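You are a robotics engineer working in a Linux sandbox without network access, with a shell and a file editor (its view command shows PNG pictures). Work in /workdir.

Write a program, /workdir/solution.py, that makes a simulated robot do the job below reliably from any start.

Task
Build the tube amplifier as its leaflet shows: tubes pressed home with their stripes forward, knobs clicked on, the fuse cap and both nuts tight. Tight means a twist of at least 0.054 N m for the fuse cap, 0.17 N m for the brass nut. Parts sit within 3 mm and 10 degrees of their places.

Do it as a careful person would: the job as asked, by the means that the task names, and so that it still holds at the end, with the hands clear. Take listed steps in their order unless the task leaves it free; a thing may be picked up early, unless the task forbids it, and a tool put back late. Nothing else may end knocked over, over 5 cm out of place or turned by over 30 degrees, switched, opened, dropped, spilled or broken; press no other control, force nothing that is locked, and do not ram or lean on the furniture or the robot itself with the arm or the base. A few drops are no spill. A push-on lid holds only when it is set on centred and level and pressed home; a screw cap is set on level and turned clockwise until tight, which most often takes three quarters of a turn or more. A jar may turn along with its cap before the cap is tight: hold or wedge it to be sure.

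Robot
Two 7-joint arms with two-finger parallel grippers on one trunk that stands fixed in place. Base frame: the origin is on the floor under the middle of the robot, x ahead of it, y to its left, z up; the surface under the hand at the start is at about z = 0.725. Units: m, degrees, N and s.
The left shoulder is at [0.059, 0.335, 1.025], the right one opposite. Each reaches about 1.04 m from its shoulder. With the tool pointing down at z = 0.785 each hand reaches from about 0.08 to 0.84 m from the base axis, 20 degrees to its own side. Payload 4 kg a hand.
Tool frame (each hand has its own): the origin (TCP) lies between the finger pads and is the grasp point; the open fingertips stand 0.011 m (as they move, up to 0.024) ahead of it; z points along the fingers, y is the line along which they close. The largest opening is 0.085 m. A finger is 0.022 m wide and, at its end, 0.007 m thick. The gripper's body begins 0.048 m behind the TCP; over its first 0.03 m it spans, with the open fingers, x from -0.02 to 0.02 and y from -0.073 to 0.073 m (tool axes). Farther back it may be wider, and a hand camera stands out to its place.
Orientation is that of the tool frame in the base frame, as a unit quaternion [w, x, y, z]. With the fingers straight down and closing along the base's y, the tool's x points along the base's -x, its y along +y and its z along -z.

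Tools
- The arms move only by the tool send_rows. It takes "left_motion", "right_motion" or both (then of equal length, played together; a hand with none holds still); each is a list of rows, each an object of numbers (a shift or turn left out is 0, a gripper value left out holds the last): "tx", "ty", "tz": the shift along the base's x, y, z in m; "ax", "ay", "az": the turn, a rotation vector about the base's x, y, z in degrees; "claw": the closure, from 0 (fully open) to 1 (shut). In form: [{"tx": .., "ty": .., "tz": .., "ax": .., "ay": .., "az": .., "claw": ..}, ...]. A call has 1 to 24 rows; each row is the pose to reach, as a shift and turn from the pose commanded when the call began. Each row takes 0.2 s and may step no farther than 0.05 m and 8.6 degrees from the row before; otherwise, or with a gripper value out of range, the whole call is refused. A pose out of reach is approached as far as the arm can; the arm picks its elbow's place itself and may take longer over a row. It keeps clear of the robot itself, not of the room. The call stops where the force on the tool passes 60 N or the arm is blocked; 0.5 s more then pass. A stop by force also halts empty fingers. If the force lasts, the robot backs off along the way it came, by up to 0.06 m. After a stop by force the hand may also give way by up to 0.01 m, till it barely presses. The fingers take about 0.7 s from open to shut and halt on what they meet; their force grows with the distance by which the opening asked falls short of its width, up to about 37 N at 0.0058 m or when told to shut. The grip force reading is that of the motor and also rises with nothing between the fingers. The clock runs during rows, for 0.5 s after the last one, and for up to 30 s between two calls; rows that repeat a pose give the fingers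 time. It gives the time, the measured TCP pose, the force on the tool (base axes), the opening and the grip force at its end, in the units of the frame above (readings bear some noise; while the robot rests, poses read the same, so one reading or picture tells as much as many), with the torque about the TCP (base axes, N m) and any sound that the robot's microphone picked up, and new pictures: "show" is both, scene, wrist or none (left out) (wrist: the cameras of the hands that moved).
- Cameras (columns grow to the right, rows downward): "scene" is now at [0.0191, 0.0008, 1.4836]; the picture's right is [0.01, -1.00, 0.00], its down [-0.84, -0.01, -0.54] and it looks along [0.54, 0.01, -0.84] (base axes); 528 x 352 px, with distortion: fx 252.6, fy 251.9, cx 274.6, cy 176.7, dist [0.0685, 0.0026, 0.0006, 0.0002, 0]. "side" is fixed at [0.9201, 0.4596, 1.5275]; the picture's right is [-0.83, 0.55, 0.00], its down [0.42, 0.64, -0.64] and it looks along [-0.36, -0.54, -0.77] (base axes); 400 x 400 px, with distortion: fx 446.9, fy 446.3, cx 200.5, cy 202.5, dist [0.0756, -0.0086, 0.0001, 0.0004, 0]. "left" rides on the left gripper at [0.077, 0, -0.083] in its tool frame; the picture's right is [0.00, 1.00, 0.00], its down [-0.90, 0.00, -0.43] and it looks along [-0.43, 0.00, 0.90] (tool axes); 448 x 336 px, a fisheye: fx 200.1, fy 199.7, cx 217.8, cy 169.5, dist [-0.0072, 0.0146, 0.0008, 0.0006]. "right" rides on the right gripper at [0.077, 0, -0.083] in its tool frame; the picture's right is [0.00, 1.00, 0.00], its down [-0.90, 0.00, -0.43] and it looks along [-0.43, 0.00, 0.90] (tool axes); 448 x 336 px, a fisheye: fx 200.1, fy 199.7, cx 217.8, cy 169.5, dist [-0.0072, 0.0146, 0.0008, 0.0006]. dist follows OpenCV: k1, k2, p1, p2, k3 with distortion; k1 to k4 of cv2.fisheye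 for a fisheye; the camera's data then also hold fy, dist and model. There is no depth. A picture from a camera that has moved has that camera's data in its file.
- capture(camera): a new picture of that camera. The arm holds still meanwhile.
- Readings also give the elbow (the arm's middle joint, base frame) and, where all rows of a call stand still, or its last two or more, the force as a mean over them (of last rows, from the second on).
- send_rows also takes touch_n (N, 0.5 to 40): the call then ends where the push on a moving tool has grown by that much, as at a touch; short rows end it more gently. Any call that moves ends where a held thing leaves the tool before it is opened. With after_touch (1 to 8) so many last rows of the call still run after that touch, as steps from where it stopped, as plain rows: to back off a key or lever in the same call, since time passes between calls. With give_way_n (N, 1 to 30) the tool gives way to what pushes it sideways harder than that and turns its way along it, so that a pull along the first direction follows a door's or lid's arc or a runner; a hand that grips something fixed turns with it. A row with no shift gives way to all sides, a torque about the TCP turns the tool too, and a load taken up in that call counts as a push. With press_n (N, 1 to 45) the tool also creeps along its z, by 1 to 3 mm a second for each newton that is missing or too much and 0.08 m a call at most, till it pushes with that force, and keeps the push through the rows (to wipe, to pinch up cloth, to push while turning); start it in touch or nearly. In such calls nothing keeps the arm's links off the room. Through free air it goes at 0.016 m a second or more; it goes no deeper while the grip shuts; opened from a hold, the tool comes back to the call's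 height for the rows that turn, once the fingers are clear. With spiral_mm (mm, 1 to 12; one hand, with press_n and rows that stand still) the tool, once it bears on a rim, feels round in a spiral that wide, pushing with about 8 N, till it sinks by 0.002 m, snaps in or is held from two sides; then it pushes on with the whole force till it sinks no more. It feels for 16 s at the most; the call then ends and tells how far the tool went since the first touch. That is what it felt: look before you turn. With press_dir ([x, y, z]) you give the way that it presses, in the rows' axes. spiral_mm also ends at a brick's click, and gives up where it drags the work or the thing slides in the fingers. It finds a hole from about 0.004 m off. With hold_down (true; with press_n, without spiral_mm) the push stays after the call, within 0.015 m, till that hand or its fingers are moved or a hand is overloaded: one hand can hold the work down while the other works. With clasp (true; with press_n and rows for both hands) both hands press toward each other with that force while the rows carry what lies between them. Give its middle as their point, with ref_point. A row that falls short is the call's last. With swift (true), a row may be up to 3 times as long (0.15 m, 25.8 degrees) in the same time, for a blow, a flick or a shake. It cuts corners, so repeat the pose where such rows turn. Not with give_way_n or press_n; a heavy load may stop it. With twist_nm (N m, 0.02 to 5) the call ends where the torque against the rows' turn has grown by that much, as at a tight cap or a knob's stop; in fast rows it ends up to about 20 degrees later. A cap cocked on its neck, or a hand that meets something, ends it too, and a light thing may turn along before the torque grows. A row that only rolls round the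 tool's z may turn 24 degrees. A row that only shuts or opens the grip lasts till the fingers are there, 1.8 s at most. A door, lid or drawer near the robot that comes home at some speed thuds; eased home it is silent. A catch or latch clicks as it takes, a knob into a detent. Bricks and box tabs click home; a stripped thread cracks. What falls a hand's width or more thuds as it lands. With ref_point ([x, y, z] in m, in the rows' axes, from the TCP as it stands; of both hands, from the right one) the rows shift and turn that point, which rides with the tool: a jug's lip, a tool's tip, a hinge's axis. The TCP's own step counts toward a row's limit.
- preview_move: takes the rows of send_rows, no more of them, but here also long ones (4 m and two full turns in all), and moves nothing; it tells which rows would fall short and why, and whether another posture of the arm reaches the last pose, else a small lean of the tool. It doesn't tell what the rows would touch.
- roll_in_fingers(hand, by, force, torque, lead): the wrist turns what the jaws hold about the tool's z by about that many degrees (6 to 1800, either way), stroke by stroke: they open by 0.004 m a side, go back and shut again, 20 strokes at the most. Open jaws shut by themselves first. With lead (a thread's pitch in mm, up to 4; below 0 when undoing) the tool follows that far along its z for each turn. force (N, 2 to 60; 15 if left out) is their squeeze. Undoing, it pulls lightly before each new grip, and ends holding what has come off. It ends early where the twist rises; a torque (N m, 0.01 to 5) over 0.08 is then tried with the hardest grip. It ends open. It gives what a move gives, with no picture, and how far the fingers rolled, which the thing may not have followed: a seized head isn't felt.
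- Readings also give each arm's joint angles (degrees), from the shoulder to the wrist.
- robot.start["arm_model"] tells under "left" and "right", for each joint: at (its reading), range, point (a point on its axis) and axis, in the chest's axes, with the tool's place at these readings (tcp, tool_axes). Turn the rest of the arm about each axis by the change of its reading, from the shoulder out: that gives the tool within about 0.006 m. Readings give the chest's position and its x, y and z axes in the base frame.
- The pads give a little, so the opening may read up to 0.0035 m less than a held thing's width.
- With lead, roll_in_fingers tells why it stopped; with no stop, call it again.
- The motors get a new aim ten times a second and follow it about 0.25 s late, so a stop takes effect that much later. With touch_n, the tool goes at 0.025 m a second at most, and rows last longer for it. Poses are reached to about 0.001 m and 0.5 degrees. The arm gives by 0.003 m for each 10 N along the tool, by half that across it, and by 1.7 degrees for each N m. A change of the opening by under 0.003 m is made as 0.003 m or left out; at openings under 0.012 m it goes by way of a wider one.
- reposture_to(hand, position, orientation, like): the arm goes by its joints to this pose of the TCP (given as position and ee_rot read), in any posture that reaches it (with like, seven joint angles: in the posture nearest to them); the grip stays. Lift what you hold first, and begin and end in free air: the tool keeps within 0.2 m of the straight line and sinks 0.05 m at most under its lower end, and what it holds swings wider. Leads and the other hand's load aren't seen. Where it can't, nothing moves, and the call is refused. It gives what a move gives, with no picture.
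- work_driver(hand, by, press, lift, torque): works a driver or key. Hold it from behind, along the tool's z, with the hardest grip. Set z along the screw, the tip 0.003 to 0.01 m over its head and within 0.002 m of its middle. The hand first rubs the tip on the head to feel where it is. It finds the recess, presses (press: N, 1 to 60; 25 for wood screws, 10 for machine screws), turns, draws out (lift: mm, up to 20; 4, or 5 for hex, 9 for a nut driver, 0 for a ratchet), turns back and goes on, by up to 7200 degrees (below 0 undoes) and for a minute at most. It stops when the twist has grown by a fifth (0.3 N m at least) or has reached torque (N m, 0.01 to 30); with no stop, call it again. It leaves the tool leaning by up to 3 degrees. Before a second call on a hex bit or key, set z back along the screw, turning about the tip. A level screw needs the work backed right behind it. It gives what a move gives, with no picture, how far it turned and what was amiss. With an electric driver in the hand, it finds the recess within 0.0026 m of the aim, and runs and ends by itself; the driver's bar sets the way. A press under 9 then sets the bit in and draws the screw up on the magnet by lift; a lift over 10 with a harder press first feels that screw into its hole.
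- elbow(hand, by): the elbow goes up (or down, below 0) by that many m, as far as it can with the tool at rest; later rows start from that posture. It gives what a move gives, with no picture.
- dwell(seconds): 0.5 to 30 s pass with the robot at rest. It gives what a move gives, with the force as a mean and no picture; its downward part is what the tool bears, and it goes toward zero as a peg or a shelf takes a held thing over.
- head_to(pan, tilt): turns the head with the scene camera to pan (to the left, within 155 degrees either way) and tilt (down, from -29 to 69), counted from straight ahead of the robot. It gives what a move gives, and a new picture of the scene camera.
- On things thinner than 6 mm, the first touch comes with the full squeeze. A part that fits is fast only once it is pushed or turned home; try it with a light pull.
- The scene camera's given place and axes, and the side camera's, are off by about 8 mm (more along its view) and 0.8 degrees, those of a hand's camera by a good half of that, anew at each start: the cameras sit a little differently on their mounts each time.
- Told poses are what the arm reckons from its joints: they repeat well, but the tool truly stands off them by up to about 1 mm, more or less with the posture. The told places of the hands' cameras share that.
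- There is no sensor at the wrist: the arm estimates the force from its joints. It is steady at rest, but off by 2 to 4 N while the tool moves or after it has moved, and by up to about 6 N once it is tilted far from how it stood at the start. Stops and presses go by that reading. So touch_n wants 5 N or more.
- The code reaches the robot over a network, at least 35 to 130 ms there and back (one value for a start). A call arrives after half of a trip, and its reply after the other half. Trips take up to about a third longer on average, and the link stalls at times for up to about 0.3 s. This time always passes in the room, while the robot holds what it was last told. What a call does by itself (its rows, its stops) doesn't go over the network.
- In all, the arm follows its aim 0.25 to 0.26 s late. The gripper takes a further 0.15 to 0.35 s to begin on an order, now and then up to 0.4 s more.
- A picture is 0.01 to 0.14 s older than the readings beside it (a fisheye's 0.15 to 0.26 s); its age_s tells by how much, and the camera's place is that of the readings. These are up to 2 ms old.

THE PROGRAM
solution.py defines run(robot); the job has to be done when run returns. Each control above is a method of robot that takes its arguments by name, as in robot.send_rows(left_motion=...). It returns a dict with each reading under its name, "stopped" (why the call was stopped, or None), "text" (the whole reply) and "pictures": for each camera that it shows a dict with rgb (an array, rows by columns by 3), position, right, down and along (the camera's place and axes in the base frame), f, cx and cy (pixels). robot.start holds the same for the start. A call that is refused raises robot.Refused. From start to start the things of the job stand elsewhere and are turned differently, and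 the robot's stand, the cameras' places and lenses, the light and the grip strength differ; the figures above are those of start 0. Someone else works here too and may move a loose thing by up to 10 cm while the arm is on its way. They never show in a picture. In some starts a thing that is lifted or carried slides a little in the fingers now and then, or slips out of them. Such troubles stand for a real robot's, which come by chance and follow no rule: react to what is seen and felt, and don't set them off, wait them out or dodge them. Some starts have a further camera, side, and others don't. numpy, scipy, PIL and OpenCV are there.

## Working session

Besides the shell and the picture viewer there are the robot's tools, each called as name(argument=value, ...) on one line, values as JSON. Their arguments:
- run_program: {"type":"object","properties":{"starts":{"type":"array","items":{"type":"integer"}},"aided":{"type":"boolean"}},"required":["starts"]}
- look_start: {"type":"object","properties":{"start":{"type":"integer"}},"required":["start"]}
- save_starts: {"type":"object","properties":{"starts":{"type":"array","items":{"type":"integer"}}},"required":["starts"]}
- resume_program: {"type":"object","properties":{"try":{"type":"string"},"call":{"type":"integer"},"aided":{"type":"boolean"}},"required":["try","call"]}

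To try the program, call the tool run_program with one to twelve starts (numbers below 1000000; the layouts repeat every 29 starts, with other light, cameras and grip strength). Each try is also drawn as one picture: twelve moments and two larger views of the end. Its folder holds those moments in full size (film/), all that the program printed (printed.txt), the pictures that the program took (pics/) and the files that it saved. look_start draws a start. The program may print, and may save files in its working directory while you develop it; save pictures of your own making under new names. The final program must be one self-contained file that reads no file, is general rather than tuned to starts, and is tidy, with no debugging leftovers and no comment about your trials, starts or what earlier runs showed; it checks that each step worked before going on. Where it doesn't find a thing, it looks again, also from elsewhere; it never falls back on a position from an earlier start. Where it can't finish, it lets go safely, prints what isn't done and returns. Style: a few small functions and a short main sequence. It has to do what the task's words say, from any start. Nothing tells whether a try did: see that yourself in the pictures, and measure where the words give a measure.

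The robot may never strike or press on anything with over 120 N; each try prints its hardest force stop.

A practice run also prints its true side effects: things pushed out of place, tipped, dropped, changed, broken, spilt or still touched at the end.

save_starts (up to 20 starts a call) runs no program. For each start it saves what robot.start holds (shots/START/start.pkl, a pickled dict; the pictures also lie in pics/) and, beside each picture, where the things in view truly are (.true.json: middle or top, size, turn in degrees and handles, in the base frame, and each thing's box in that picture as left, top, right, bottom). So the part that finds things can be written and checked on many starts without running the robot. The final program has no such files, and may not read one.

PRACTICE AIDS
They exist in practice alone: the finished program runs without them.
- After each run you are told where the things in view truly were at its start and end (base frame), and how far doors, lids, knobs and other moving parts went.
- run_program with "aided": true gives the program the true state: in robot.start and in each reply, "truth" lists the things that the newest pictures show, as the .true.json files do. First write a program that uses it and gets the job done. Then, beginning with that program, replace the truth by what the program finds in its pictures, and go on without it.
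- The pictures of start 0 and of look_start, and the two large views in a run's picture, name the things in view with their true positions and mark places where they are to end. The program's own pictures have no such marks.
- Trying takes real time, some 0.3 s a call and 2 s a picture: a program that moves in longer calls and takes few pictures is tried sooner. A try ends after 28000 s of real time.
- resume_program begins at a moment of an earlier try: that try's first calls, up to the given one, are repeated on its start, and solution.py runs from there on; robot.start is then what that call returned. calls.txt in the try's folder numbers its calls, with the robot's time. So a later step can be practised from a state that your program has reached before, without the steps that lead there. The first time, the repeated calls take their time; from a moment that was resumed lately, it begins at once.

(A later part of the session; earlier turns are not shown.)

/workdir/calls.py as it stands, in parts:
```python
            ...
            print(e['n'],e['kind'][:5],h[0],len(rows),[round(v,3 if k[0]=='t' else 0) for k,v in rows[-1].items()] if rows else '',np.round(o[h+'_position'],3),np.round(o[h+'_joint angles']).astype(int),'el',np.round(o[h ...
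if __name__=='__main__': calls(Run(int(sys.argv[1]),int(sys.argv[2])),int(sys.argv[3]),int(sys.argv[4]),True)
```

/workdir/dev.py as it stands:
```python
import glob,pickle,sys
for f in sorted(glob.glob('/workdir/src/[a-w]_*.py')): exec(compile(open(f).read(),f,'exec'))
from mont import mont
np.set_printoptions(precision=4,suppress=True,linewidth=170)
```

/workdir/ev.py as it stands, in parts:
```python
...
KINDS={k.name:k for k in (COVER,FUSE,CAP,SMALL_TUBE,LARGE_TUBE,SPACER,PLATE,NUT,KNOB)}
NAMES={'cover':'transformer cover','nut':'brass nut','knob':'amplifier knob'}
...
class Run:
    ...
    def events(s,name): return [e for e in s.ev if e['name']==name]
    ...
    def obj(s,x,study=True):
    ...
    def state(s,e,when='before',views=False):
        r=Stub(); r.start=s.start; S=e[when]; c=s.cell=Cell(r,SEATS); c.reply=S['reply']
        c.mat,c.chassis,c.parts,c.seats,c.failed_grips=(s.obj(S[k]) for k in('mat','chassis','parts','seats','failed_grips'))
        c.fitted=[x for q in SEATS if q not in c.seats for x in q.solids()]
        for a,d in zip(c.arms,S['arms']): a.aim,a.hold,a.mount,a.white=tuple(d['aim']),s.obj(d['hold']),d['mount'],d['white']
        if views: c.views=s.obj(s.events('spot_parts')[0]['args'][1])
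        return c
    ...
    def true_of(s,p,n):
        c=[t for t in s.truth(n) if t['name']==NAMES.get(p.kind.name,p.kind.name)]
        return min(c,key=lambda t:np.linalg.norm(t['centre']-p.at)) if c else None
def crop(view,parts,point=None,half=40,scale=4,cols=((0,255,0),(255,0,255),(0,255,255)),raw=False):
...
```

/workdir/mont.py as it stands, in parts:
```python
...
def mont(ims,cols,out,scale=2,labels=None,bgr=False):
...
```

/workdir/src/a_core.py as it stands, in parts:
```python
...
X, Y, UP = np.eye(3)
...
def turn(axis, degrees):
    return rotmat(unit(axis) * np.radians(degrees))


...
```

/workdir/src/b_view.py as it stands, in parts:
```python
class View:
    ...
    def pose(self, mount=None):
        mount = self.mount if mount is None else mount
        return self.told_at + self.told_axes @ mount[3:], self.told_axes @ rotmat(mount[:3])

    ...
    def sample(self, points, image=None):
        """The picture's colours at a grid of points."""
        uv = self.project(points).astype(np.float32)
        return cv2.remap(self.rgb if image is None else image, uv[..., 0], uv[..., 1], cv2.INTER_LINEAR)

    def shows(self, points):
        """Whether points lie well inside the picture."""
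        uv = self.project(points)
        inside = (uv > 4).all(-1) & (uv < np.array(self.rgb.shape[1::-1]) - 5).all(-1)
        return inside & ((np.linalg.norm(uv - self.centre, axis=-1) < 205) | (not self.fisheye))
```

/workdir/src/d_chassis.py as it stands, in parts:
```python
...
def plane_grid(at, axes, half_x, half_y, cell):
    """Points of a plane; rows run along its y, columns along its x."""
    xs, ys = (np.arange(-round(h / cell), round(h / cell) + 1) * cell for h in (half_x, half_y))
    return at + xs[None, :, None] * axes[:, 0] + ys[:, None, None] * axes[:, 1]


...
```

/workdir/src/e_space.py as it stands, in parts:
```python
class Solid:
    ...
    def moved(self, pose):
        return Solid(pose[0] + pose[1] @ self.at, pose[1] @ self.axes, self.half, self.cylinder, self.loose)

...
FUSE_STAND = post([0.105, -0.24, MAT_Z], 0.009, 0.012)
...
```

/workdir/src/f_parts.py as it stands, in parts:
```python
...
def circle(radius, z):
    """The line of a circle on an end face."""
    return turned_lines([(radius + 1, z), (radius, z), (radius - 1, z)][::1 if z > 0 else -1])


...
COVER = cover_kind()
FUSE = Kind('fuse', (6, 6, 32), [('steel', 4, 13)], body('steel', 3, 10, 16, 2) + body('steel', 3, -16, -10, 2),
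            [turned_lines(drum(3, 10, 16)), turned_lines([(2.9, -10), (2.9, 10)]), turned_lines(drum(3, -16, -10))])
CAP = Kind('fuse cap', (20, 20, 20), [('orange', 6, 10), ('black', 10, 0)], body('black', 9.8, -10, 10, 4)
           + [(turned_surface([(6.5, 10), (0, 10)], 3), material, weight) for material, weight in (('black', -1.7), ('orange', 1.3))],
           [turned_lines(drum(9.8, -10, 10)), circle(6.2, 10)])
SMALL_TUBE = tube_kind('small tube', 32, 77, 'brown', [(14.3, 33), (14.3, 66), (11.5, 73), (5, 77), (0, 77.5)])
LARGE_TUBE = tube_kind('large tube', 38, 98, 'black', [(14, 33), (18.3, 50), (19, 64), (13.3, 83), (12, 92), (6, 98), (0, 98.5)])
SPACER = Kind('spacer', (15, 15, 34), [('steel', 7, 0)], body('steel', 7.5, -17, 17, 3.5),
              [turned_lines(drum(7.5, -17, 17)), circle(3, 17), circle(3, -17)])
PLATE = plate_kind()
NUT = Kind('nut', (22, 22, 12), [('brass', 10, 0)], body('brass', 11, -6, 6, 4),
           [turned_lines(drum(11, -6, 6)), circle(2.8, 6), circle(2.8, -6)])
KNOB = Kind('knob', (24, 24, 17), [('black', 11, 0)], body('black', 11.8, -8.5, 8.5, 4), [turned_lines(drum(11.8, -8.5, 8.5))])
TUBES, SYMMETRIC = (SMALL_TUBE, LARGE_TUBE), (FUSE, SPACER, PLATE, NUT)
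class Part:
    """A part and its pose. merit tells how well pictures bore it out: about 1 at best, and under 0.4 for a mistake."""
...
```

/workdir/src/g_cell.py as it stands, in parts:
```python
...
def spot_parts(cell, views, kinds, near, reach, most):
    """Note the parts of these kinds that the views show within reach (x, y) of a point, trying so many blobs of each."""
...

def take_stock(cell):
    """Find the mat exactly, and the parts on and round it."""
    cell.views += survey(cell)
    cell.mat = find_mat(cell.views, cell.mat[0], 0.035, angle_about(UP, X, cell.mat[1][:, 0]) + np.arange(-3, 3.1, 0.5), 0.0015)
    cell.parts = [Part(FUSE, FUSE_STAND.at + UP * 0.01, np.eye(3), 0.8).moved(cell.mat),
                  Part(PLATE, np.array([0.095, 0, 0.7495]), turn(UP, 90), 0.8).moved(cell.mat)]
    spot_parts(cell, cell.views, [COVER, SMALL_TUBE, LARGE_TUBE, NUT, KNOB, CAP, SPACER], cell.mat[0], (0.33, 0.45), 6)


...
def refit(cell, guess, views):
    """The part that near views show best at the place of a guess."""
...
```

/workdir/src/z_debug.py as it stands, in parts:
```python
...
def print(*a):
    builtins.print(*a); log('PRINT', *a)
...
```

View /workdir/v/a.png

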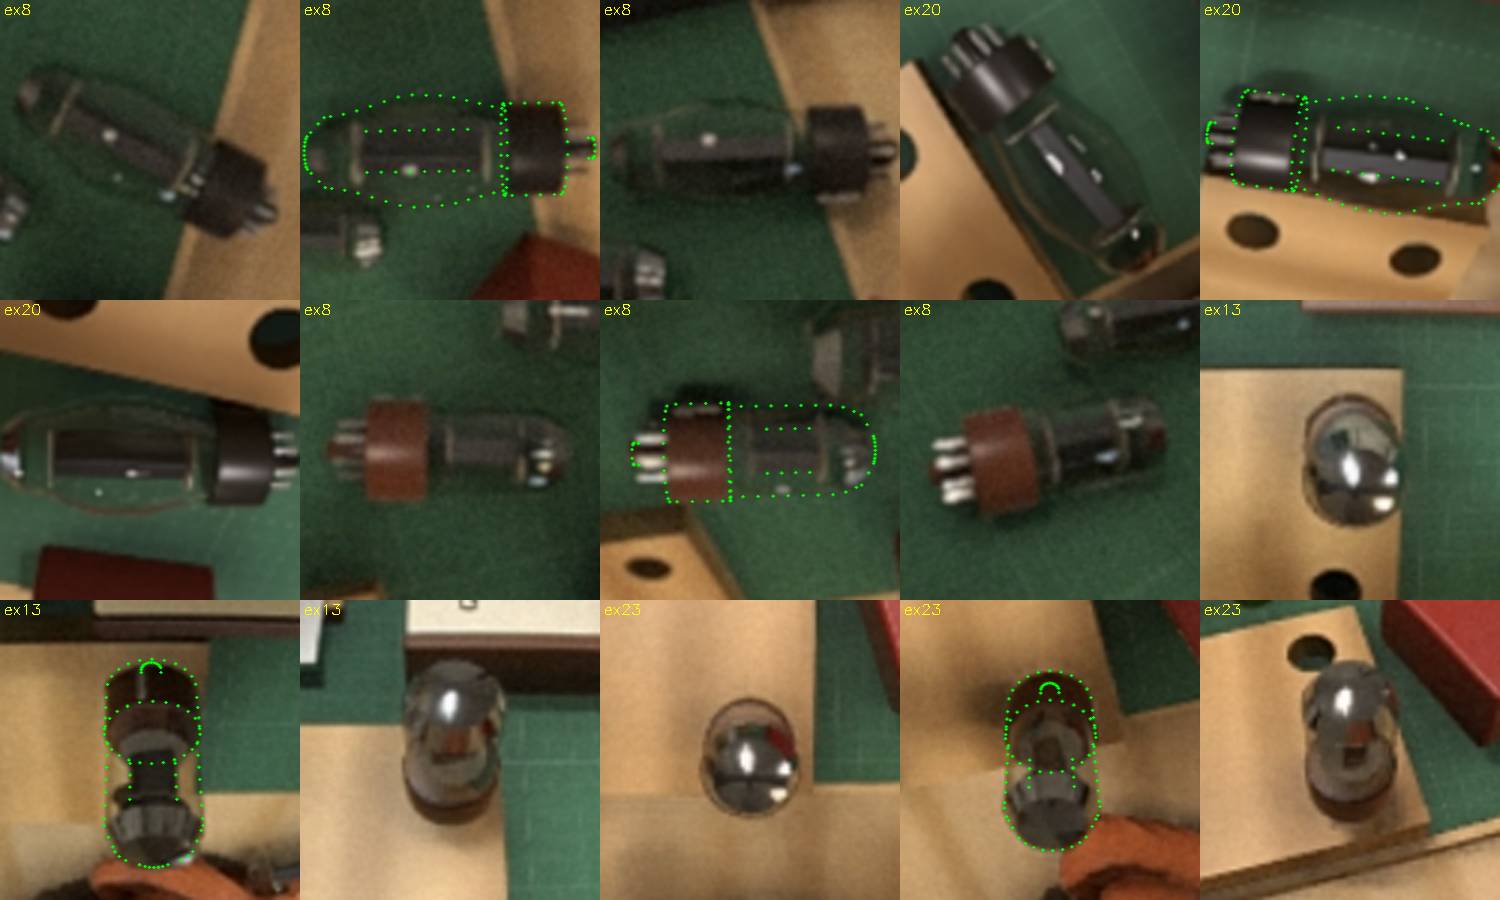

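```bash
cd /workdir && cat > e_spot.py <<'E'
from ev import *
import sys
from multiprocessing import Pool
DATA=[(22,s) for s in (13,16,5,8,20,7,21,23,28)]+[(21,19),(19,0)]
if len(sys.argv)>1: DATA=[tuple(map(int,a.split('/'))) for a in sys.argv[1:]]
def truths(r,n):
    out=[]
    for k in sorted(r.truths,reverse=True):
        if k<=n and k>n-45:
            for t in r.truths[k]:
                if not any(o['name']==t['name'] and np.linalg.norm(np.subtract(o['centre'],t['centre']))<0.012 for o in out): out.append(t)
    return out
def job(d):
    r=Run(*d); e=r.events('spot_parts')[0]; c=r.state(e,views=True); t0=time.process_time()
    note_parts(c)
    T=truths(r,e['n']); used=set(); s=''; ms={}
    for t in T:
        k=[k for k in KINDS.values() if NAMES.get(k.name,k.name)==t['name']]
        if not k or k[0] in (FUSE,PLATE): continue
        k=k[0]; P=[p for p in c.parts if p.kind in ((KNOB,CAP) if k in (KNOB,CAP) else (k,)) and np.linalg.norm(p.at-t['centre'])<0.012]
        if not P: s+=' MISS %s@%s/%.0f;'%(k.name,np.round(np.array(t['centre'])*100).astype(int).tolist(),t['tilt']); continue
        p=P[0]; used.add(id(p)); err=np.linalg.norm(p.at-t['centre'])*1000
        dt=abs(p.tilt-t['tilt']); dt=min(dt,abs(180-p.tilt-t['tilt'])) if k in SYMMETRIC+(KNOB,) else dt
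        if err>5 or dt>25 or p.kind is not k or p.merit<0.55: s+=' %s(%s) e%.0f t%.0f/%.0f m%.2f;'%(k.name,p.kind.name[:4] if p.kind is not k else '',err,p.tilt,t['tilt'],p.merit)
    s+=' FALSE '+' '.join('%s%s%.2f'%(p.kind.name,np.round(p.at*100).astype(int).tolist(),p.merit) for p in c.parts if id(p) not in used and p.kind not in (FUSE,PLATE))
    return '%s cpu%.0f:%s'%(d[1],time.process_time()-t0,s)
if __name__=='__main__':
    with Pool(2) as P:
        for s in P.imap(job,DATA): print(s,flush=True)
E
cat > e_fit.py <<'E'
from ev import *
import sys
from multiprocessing import Pool
DATA=[(22,s) for s in (13,16,5,8,20,7,21,23,28)]+[(21,19),(19,0)]
kinds=sys.argv[1].split(',')
if len(sys.argv)>2: DATA=[tuple(map(int,a.split('/'))) for a in sys.argv[2:]]
def job(d):
    r=Run(*d); s=''
    for e in r.events('refit'):
        if e['args'][1][1] not in kinds: continue
        c=r.state(e); g=r.obj(e['args'][1]); V=r.obj(e['args'][2]); p=refit(c,g,V); t=r.true_of(p,e['n0'])
        if t is None: s+=' none;'; continue
        s+=' n%d e%s t%.0f/%.0f m%.2f;'%(e['n0'],np.round((p.at-t['centre'])*1000,1).tolist(),p.tilt,t['tilt'],p.merit)
    return '%s:%s'%(d[1],s)
if __name__=='__main__':
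    with Pool(2) as P:
        for s in P.imap(job,DATA): print(s,flush=True)
E
python - <<'E'
p='/workdir/src/g_cell.py'; s=open(p).read()
s=s.replace("""    cell.parts = [Part(FUSE, FUSE_STAND.at + UP * 0.01, np.eye(3), 0.8).moved(cell.mat),
                  Part(PLATE, np.array([0.095, 0, 0.7495]), turn(UP, 90), 0.8).moved(cell.mat)]
    spot_parts(cell, cell.views, [COVER, SMALL_TUBE, LARGE_TUBE, NUT, KNOB, CAP, SPACER], cell.mat[0], (0.33, 0.45), 6)
""","""    note_parts(cell)
""")
s=s.replace("""def take_stock(cell):""","""def note_parts(cell):
    cell.parts = [Part(FUSE, FUSE_STAND.at + UP * 0.01, np.eye(3), 0.8).moved(cell.mat),
                  Part(PLATE, np.array([0.095, 0, 0.7495]), turn(UP, 90), 0.8).moved(cell.mat)]
    spot_parts(cell, cell.views, [COVER, SMALL_TUBE, LARGE_TUBE, NUT, KNOB, CAP, SPACER], cell.mat[0], (0.33, 0.45), 6)


def take_stock(cell):""")
open(p,'w').write(s)
E
time python e_spot.py; cat > t2.py <<'E'
from ev import *
r=Run(22,13); e=r.events('spot_parts')[0]; c=r.state(e); views=r.obj(e['args'][1],study=False)
ims=[]
g=plane_grid(c.mat[0]+c.mat[1]@[0.06,0.21,0.751],c.mat[1],0.09,0.09,0.0005)
for v in sorted(views,key=lambda v:np.linalg.norm(v.pose()[0]-g[180,180]))[:4]:
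    im=np.ascontiguousarray(v.sample(g).astype(np.uint8))
    for x,y in ((-0.005,0.15),(0.13,0.15),(0.13,0.272),(-0.005,0.272),(0.105,0.18),(0.105,0.243),(0.02,0.18),(0.02,0.243)): cv2.circle(im,(int((x-0.06+0.09)/0.0005),int((y-0.21+0.09)/0.0005)),2,(255,0,0),-1)
    ims.append(im)
mont(ims,4,'v/a.png',1)
E
python t2.py
```

```text
13 cpu42: MISS spacer@[52, -23, 75]/0; MISS spacer@[46, -26, 74]/0; MISS large tube@[71, 24, 79]/0; knob() e4 t3/30 m1.03; FALSE large tube[90, -44, 74]0.41 knob[79, -41, 74]0.53 spacer[72, 1, 74]0.53 spacer[73, -3, 74]0.52 spacer[68, 3, 74]0.50 spacer[68, -5, 74]0.46
16 cpu43: MISS spacer@[70, -17, 75]/0; MISS spacer@[68, -22, 75]/0; FALSE spacer[74, -1, 74]0.58 spacer[73, 3, 74]0.56 knob[84, -41, 74]0.53 fuse cap[97, -41, 74]0.48 spacer[77, 0, 74]0.44
5 cpu44: cover() e2 t87/0 m1.05; MISS large tube@[71, 20, 79]/0; FALSE fuse cap[91, -46, 74]0.54 knob[79, -46, 74]0.54 spacer[73, -8, 74]0.43
8 cpu47: MISS spacer@[76, -18, 74]/0; FALSE cover[82, -30, 75]0.45
20 cpu42: MISS spacer@[68, -24, 75]/0; MISS spacer@[75, -16, 75]/0; knob(fuse) e2 t92/93 m1.05; FALSE 
7 cpu46: MISS spacer@[76, -18, 74]/0; small tube() e3 t66/54 m0.49; FALSE cover[83, -30, 75]0.42 knob[79, -46, 74]0.53 spacer[69, -6, 74]0.50 spacer[69, -2, 74]0.44 nut[88, 6, 74]0.43 fuse cap[91, -46, 74]0.42
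21 cpu42: MISS spacer@[70, -29, 73]/90; MISS spacer@[63, -29, 73]/90; MISS large tube@[76, 24, 79]/0; MISS small tube@[72, 18, 77]/92; fuse cap(knob) e0 t79/87 m0.93; small tube() e1 t1/0 m0.44; FALSE 
23 cpu41: MISS spacer@[60, -24, 75]/0; MISS spacer@[77, -18, 74]/73; MISS large tube@[71, 15, 79]/0; MISS large tube@[71, 8, 79]/0; nut() e5 t1/30 m1.01; FALSE large tube[88, -51, 74]0.41 knob[79, -51, 74]0.56 knob[72, 8, 75]0.47 spacer[73, -7, 74]0.42
28 cpu45: MISS spacer@[67, -36, 75]/0; MISS large tube@[71, 3, 79]/0; FALSE spacer[69, -14, 74]0.43
19 cpu42: MISS spacer@[81, -26, 73]/90; FALSE knob[84, -51, 74]0.55
0 cpu43: MISS spacer@[56, -24, 75]/0; MISS spacer@[52, -21, 75]/0; MISS large tube@[77, 24, 79]/0; large tube() e2 t2/0 m0.53; FALSE spacer[73, 3, 74]0.50 spacer[73, -3, 74]0.49 spacer[74, -1, 74]0.49 spacer[78, -3, 74]0.43
real	4m36.871s
user	8m15.533s
sys	0m10.180s
```

View /workdir/v/a.png

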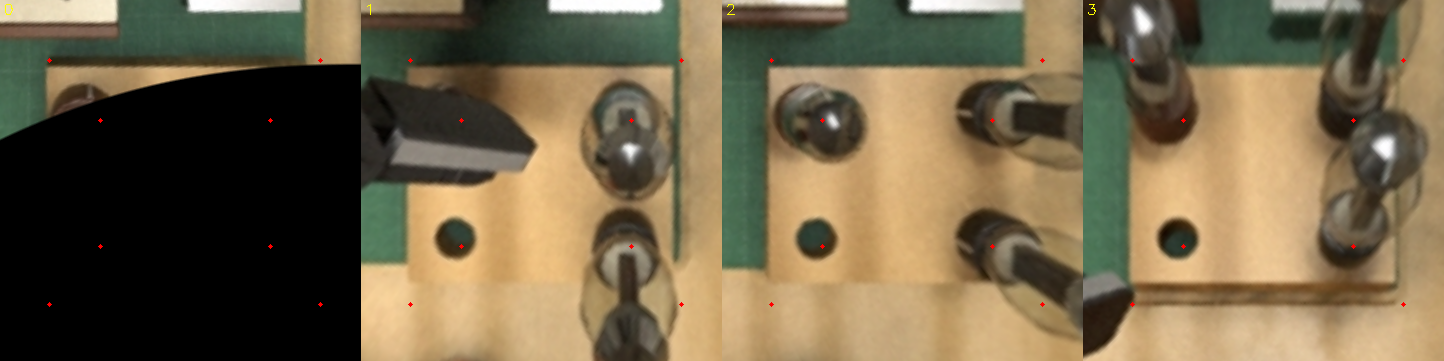

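```bash
cd /workdir && cat > t2.py <<'E'
from ev import *
from e_spot import truths
ims=[];labels=[]
for d in ((22,13),(22,16),(22,21),(22,23),(21,19),(22,8),(22,5)):
    r=Run(*d); e=r.events('spot_parts')[0]; c=r.state(e); views=r.obj(e['args'][1],study=False)
    for t in truths(r,e['n']):
        if t['name']=='spacer':
            p=Part(SPACER,np.array(t['centre']),np.eye(3))
            vs=sorted([v for v in views if v.shows(p.at)],key=lambda v:np.linalg.norm(v.pose()[0]-p.at))[:4]
            for v in vs: ims.append(crop(v,[p],half=22,scale=4,raw=True)); labels.append('%d t%.0f d%.0f'%(d[1],t['tilt'],np.linalg.norm(v.pose()[0]-p.at)*100))
mont(ims,8,'v/a.png',1,labels)
E
python t2.py
```

```text
(no output)
```

View /workdir/v/a.png

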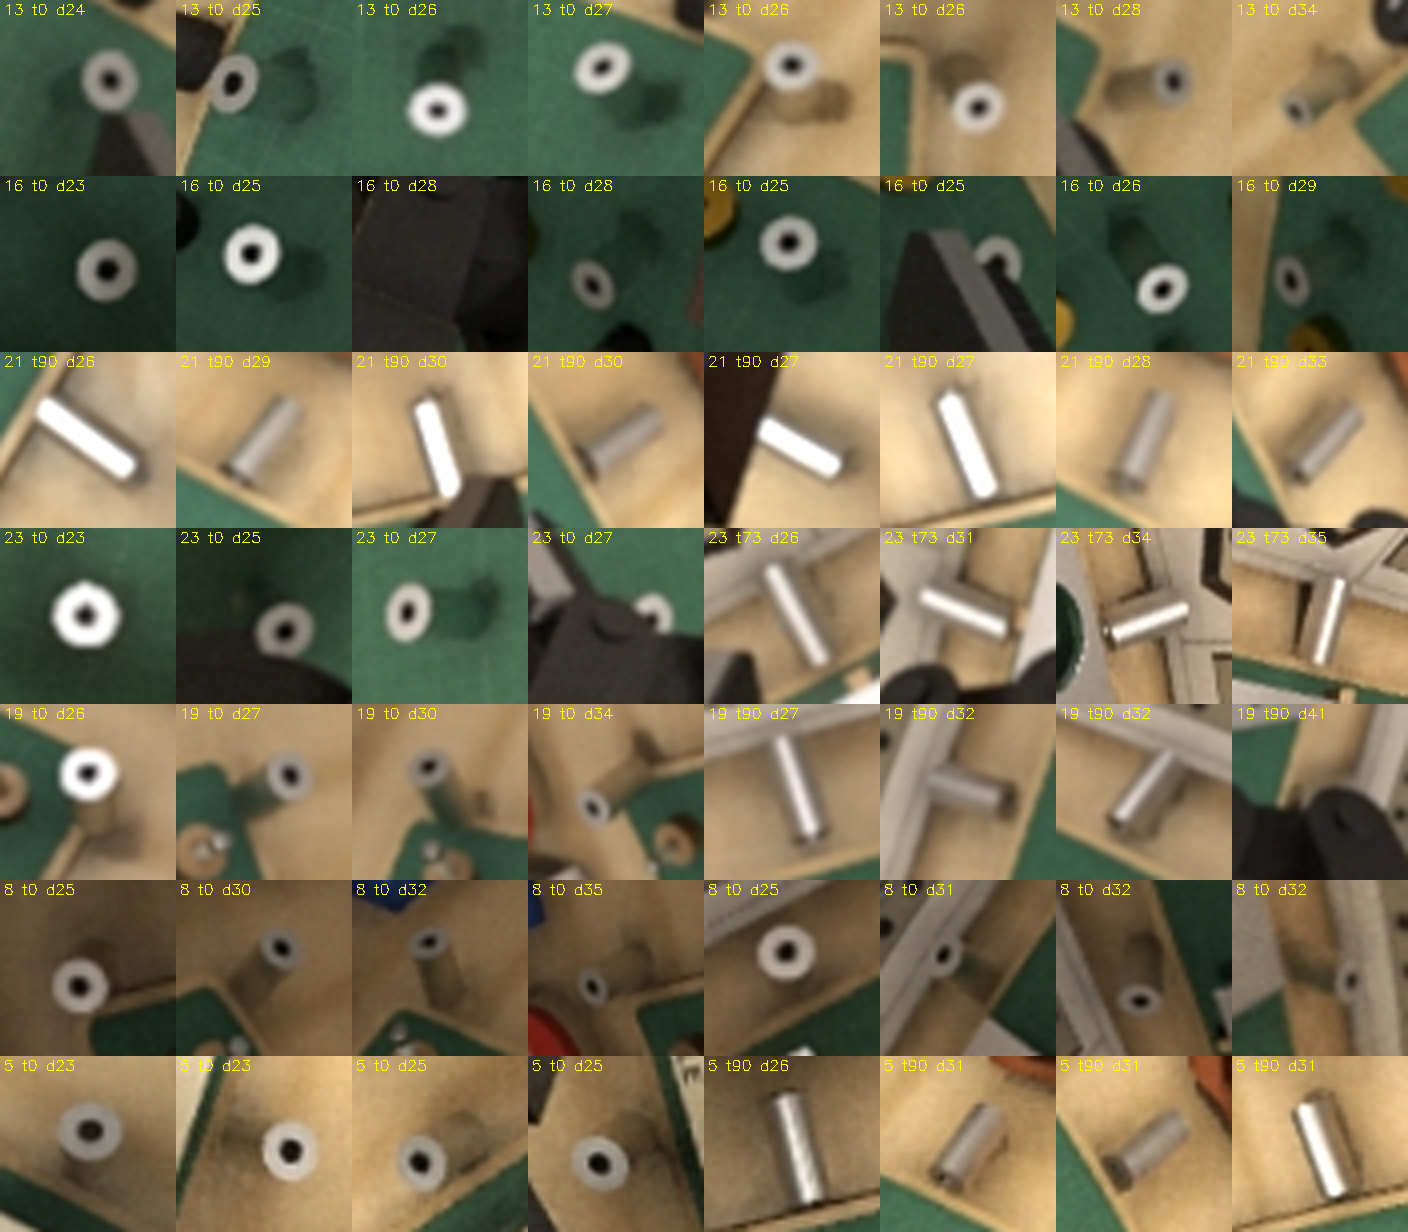

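```bash
cd /workdir && cat > t2.py <<'E'
from ev import *
ims=[];labels=[]
for d in ((22,16),(22,23),(22,28),(19,0),(22,21),(22,8)):
    r=Run(*d)
    e=[e for e in r.events('refit') if e['args'][1][1]=='cover'][0]
    c=r.state(e); p=r.obj(e['result']); t=r.true_of(p,e['n0'])
    for i,v in enumerate(r.obj(e['args'][2],study=False)): ims.append(crop(v,[p],half=58,scale=2,raw=True)); labels.append('%d t%.0f'%(d[1],t['tilt']))
for d in ((22,16),(22,23),(22,28),(22,13)):
    r=Run(*d)
    e=[e for e in r.events('refit') if e['args'][1][1]=='fuse'][0]
    c=r.state(e); p=r.obj(e['result']); t=r.true_of(p,e['n0'])
    for i,v in enumerate(r.obj(e['args'][2],study=False)): ims.append(crop(v,[p],half=29,scale=4,raw=True)); labels.append('%d t%.0f'%(d[1],t['tilt']))
mont(ims,6,'v/a.png',1,labels)
E
python t2.py
```

```text
(no output)
```

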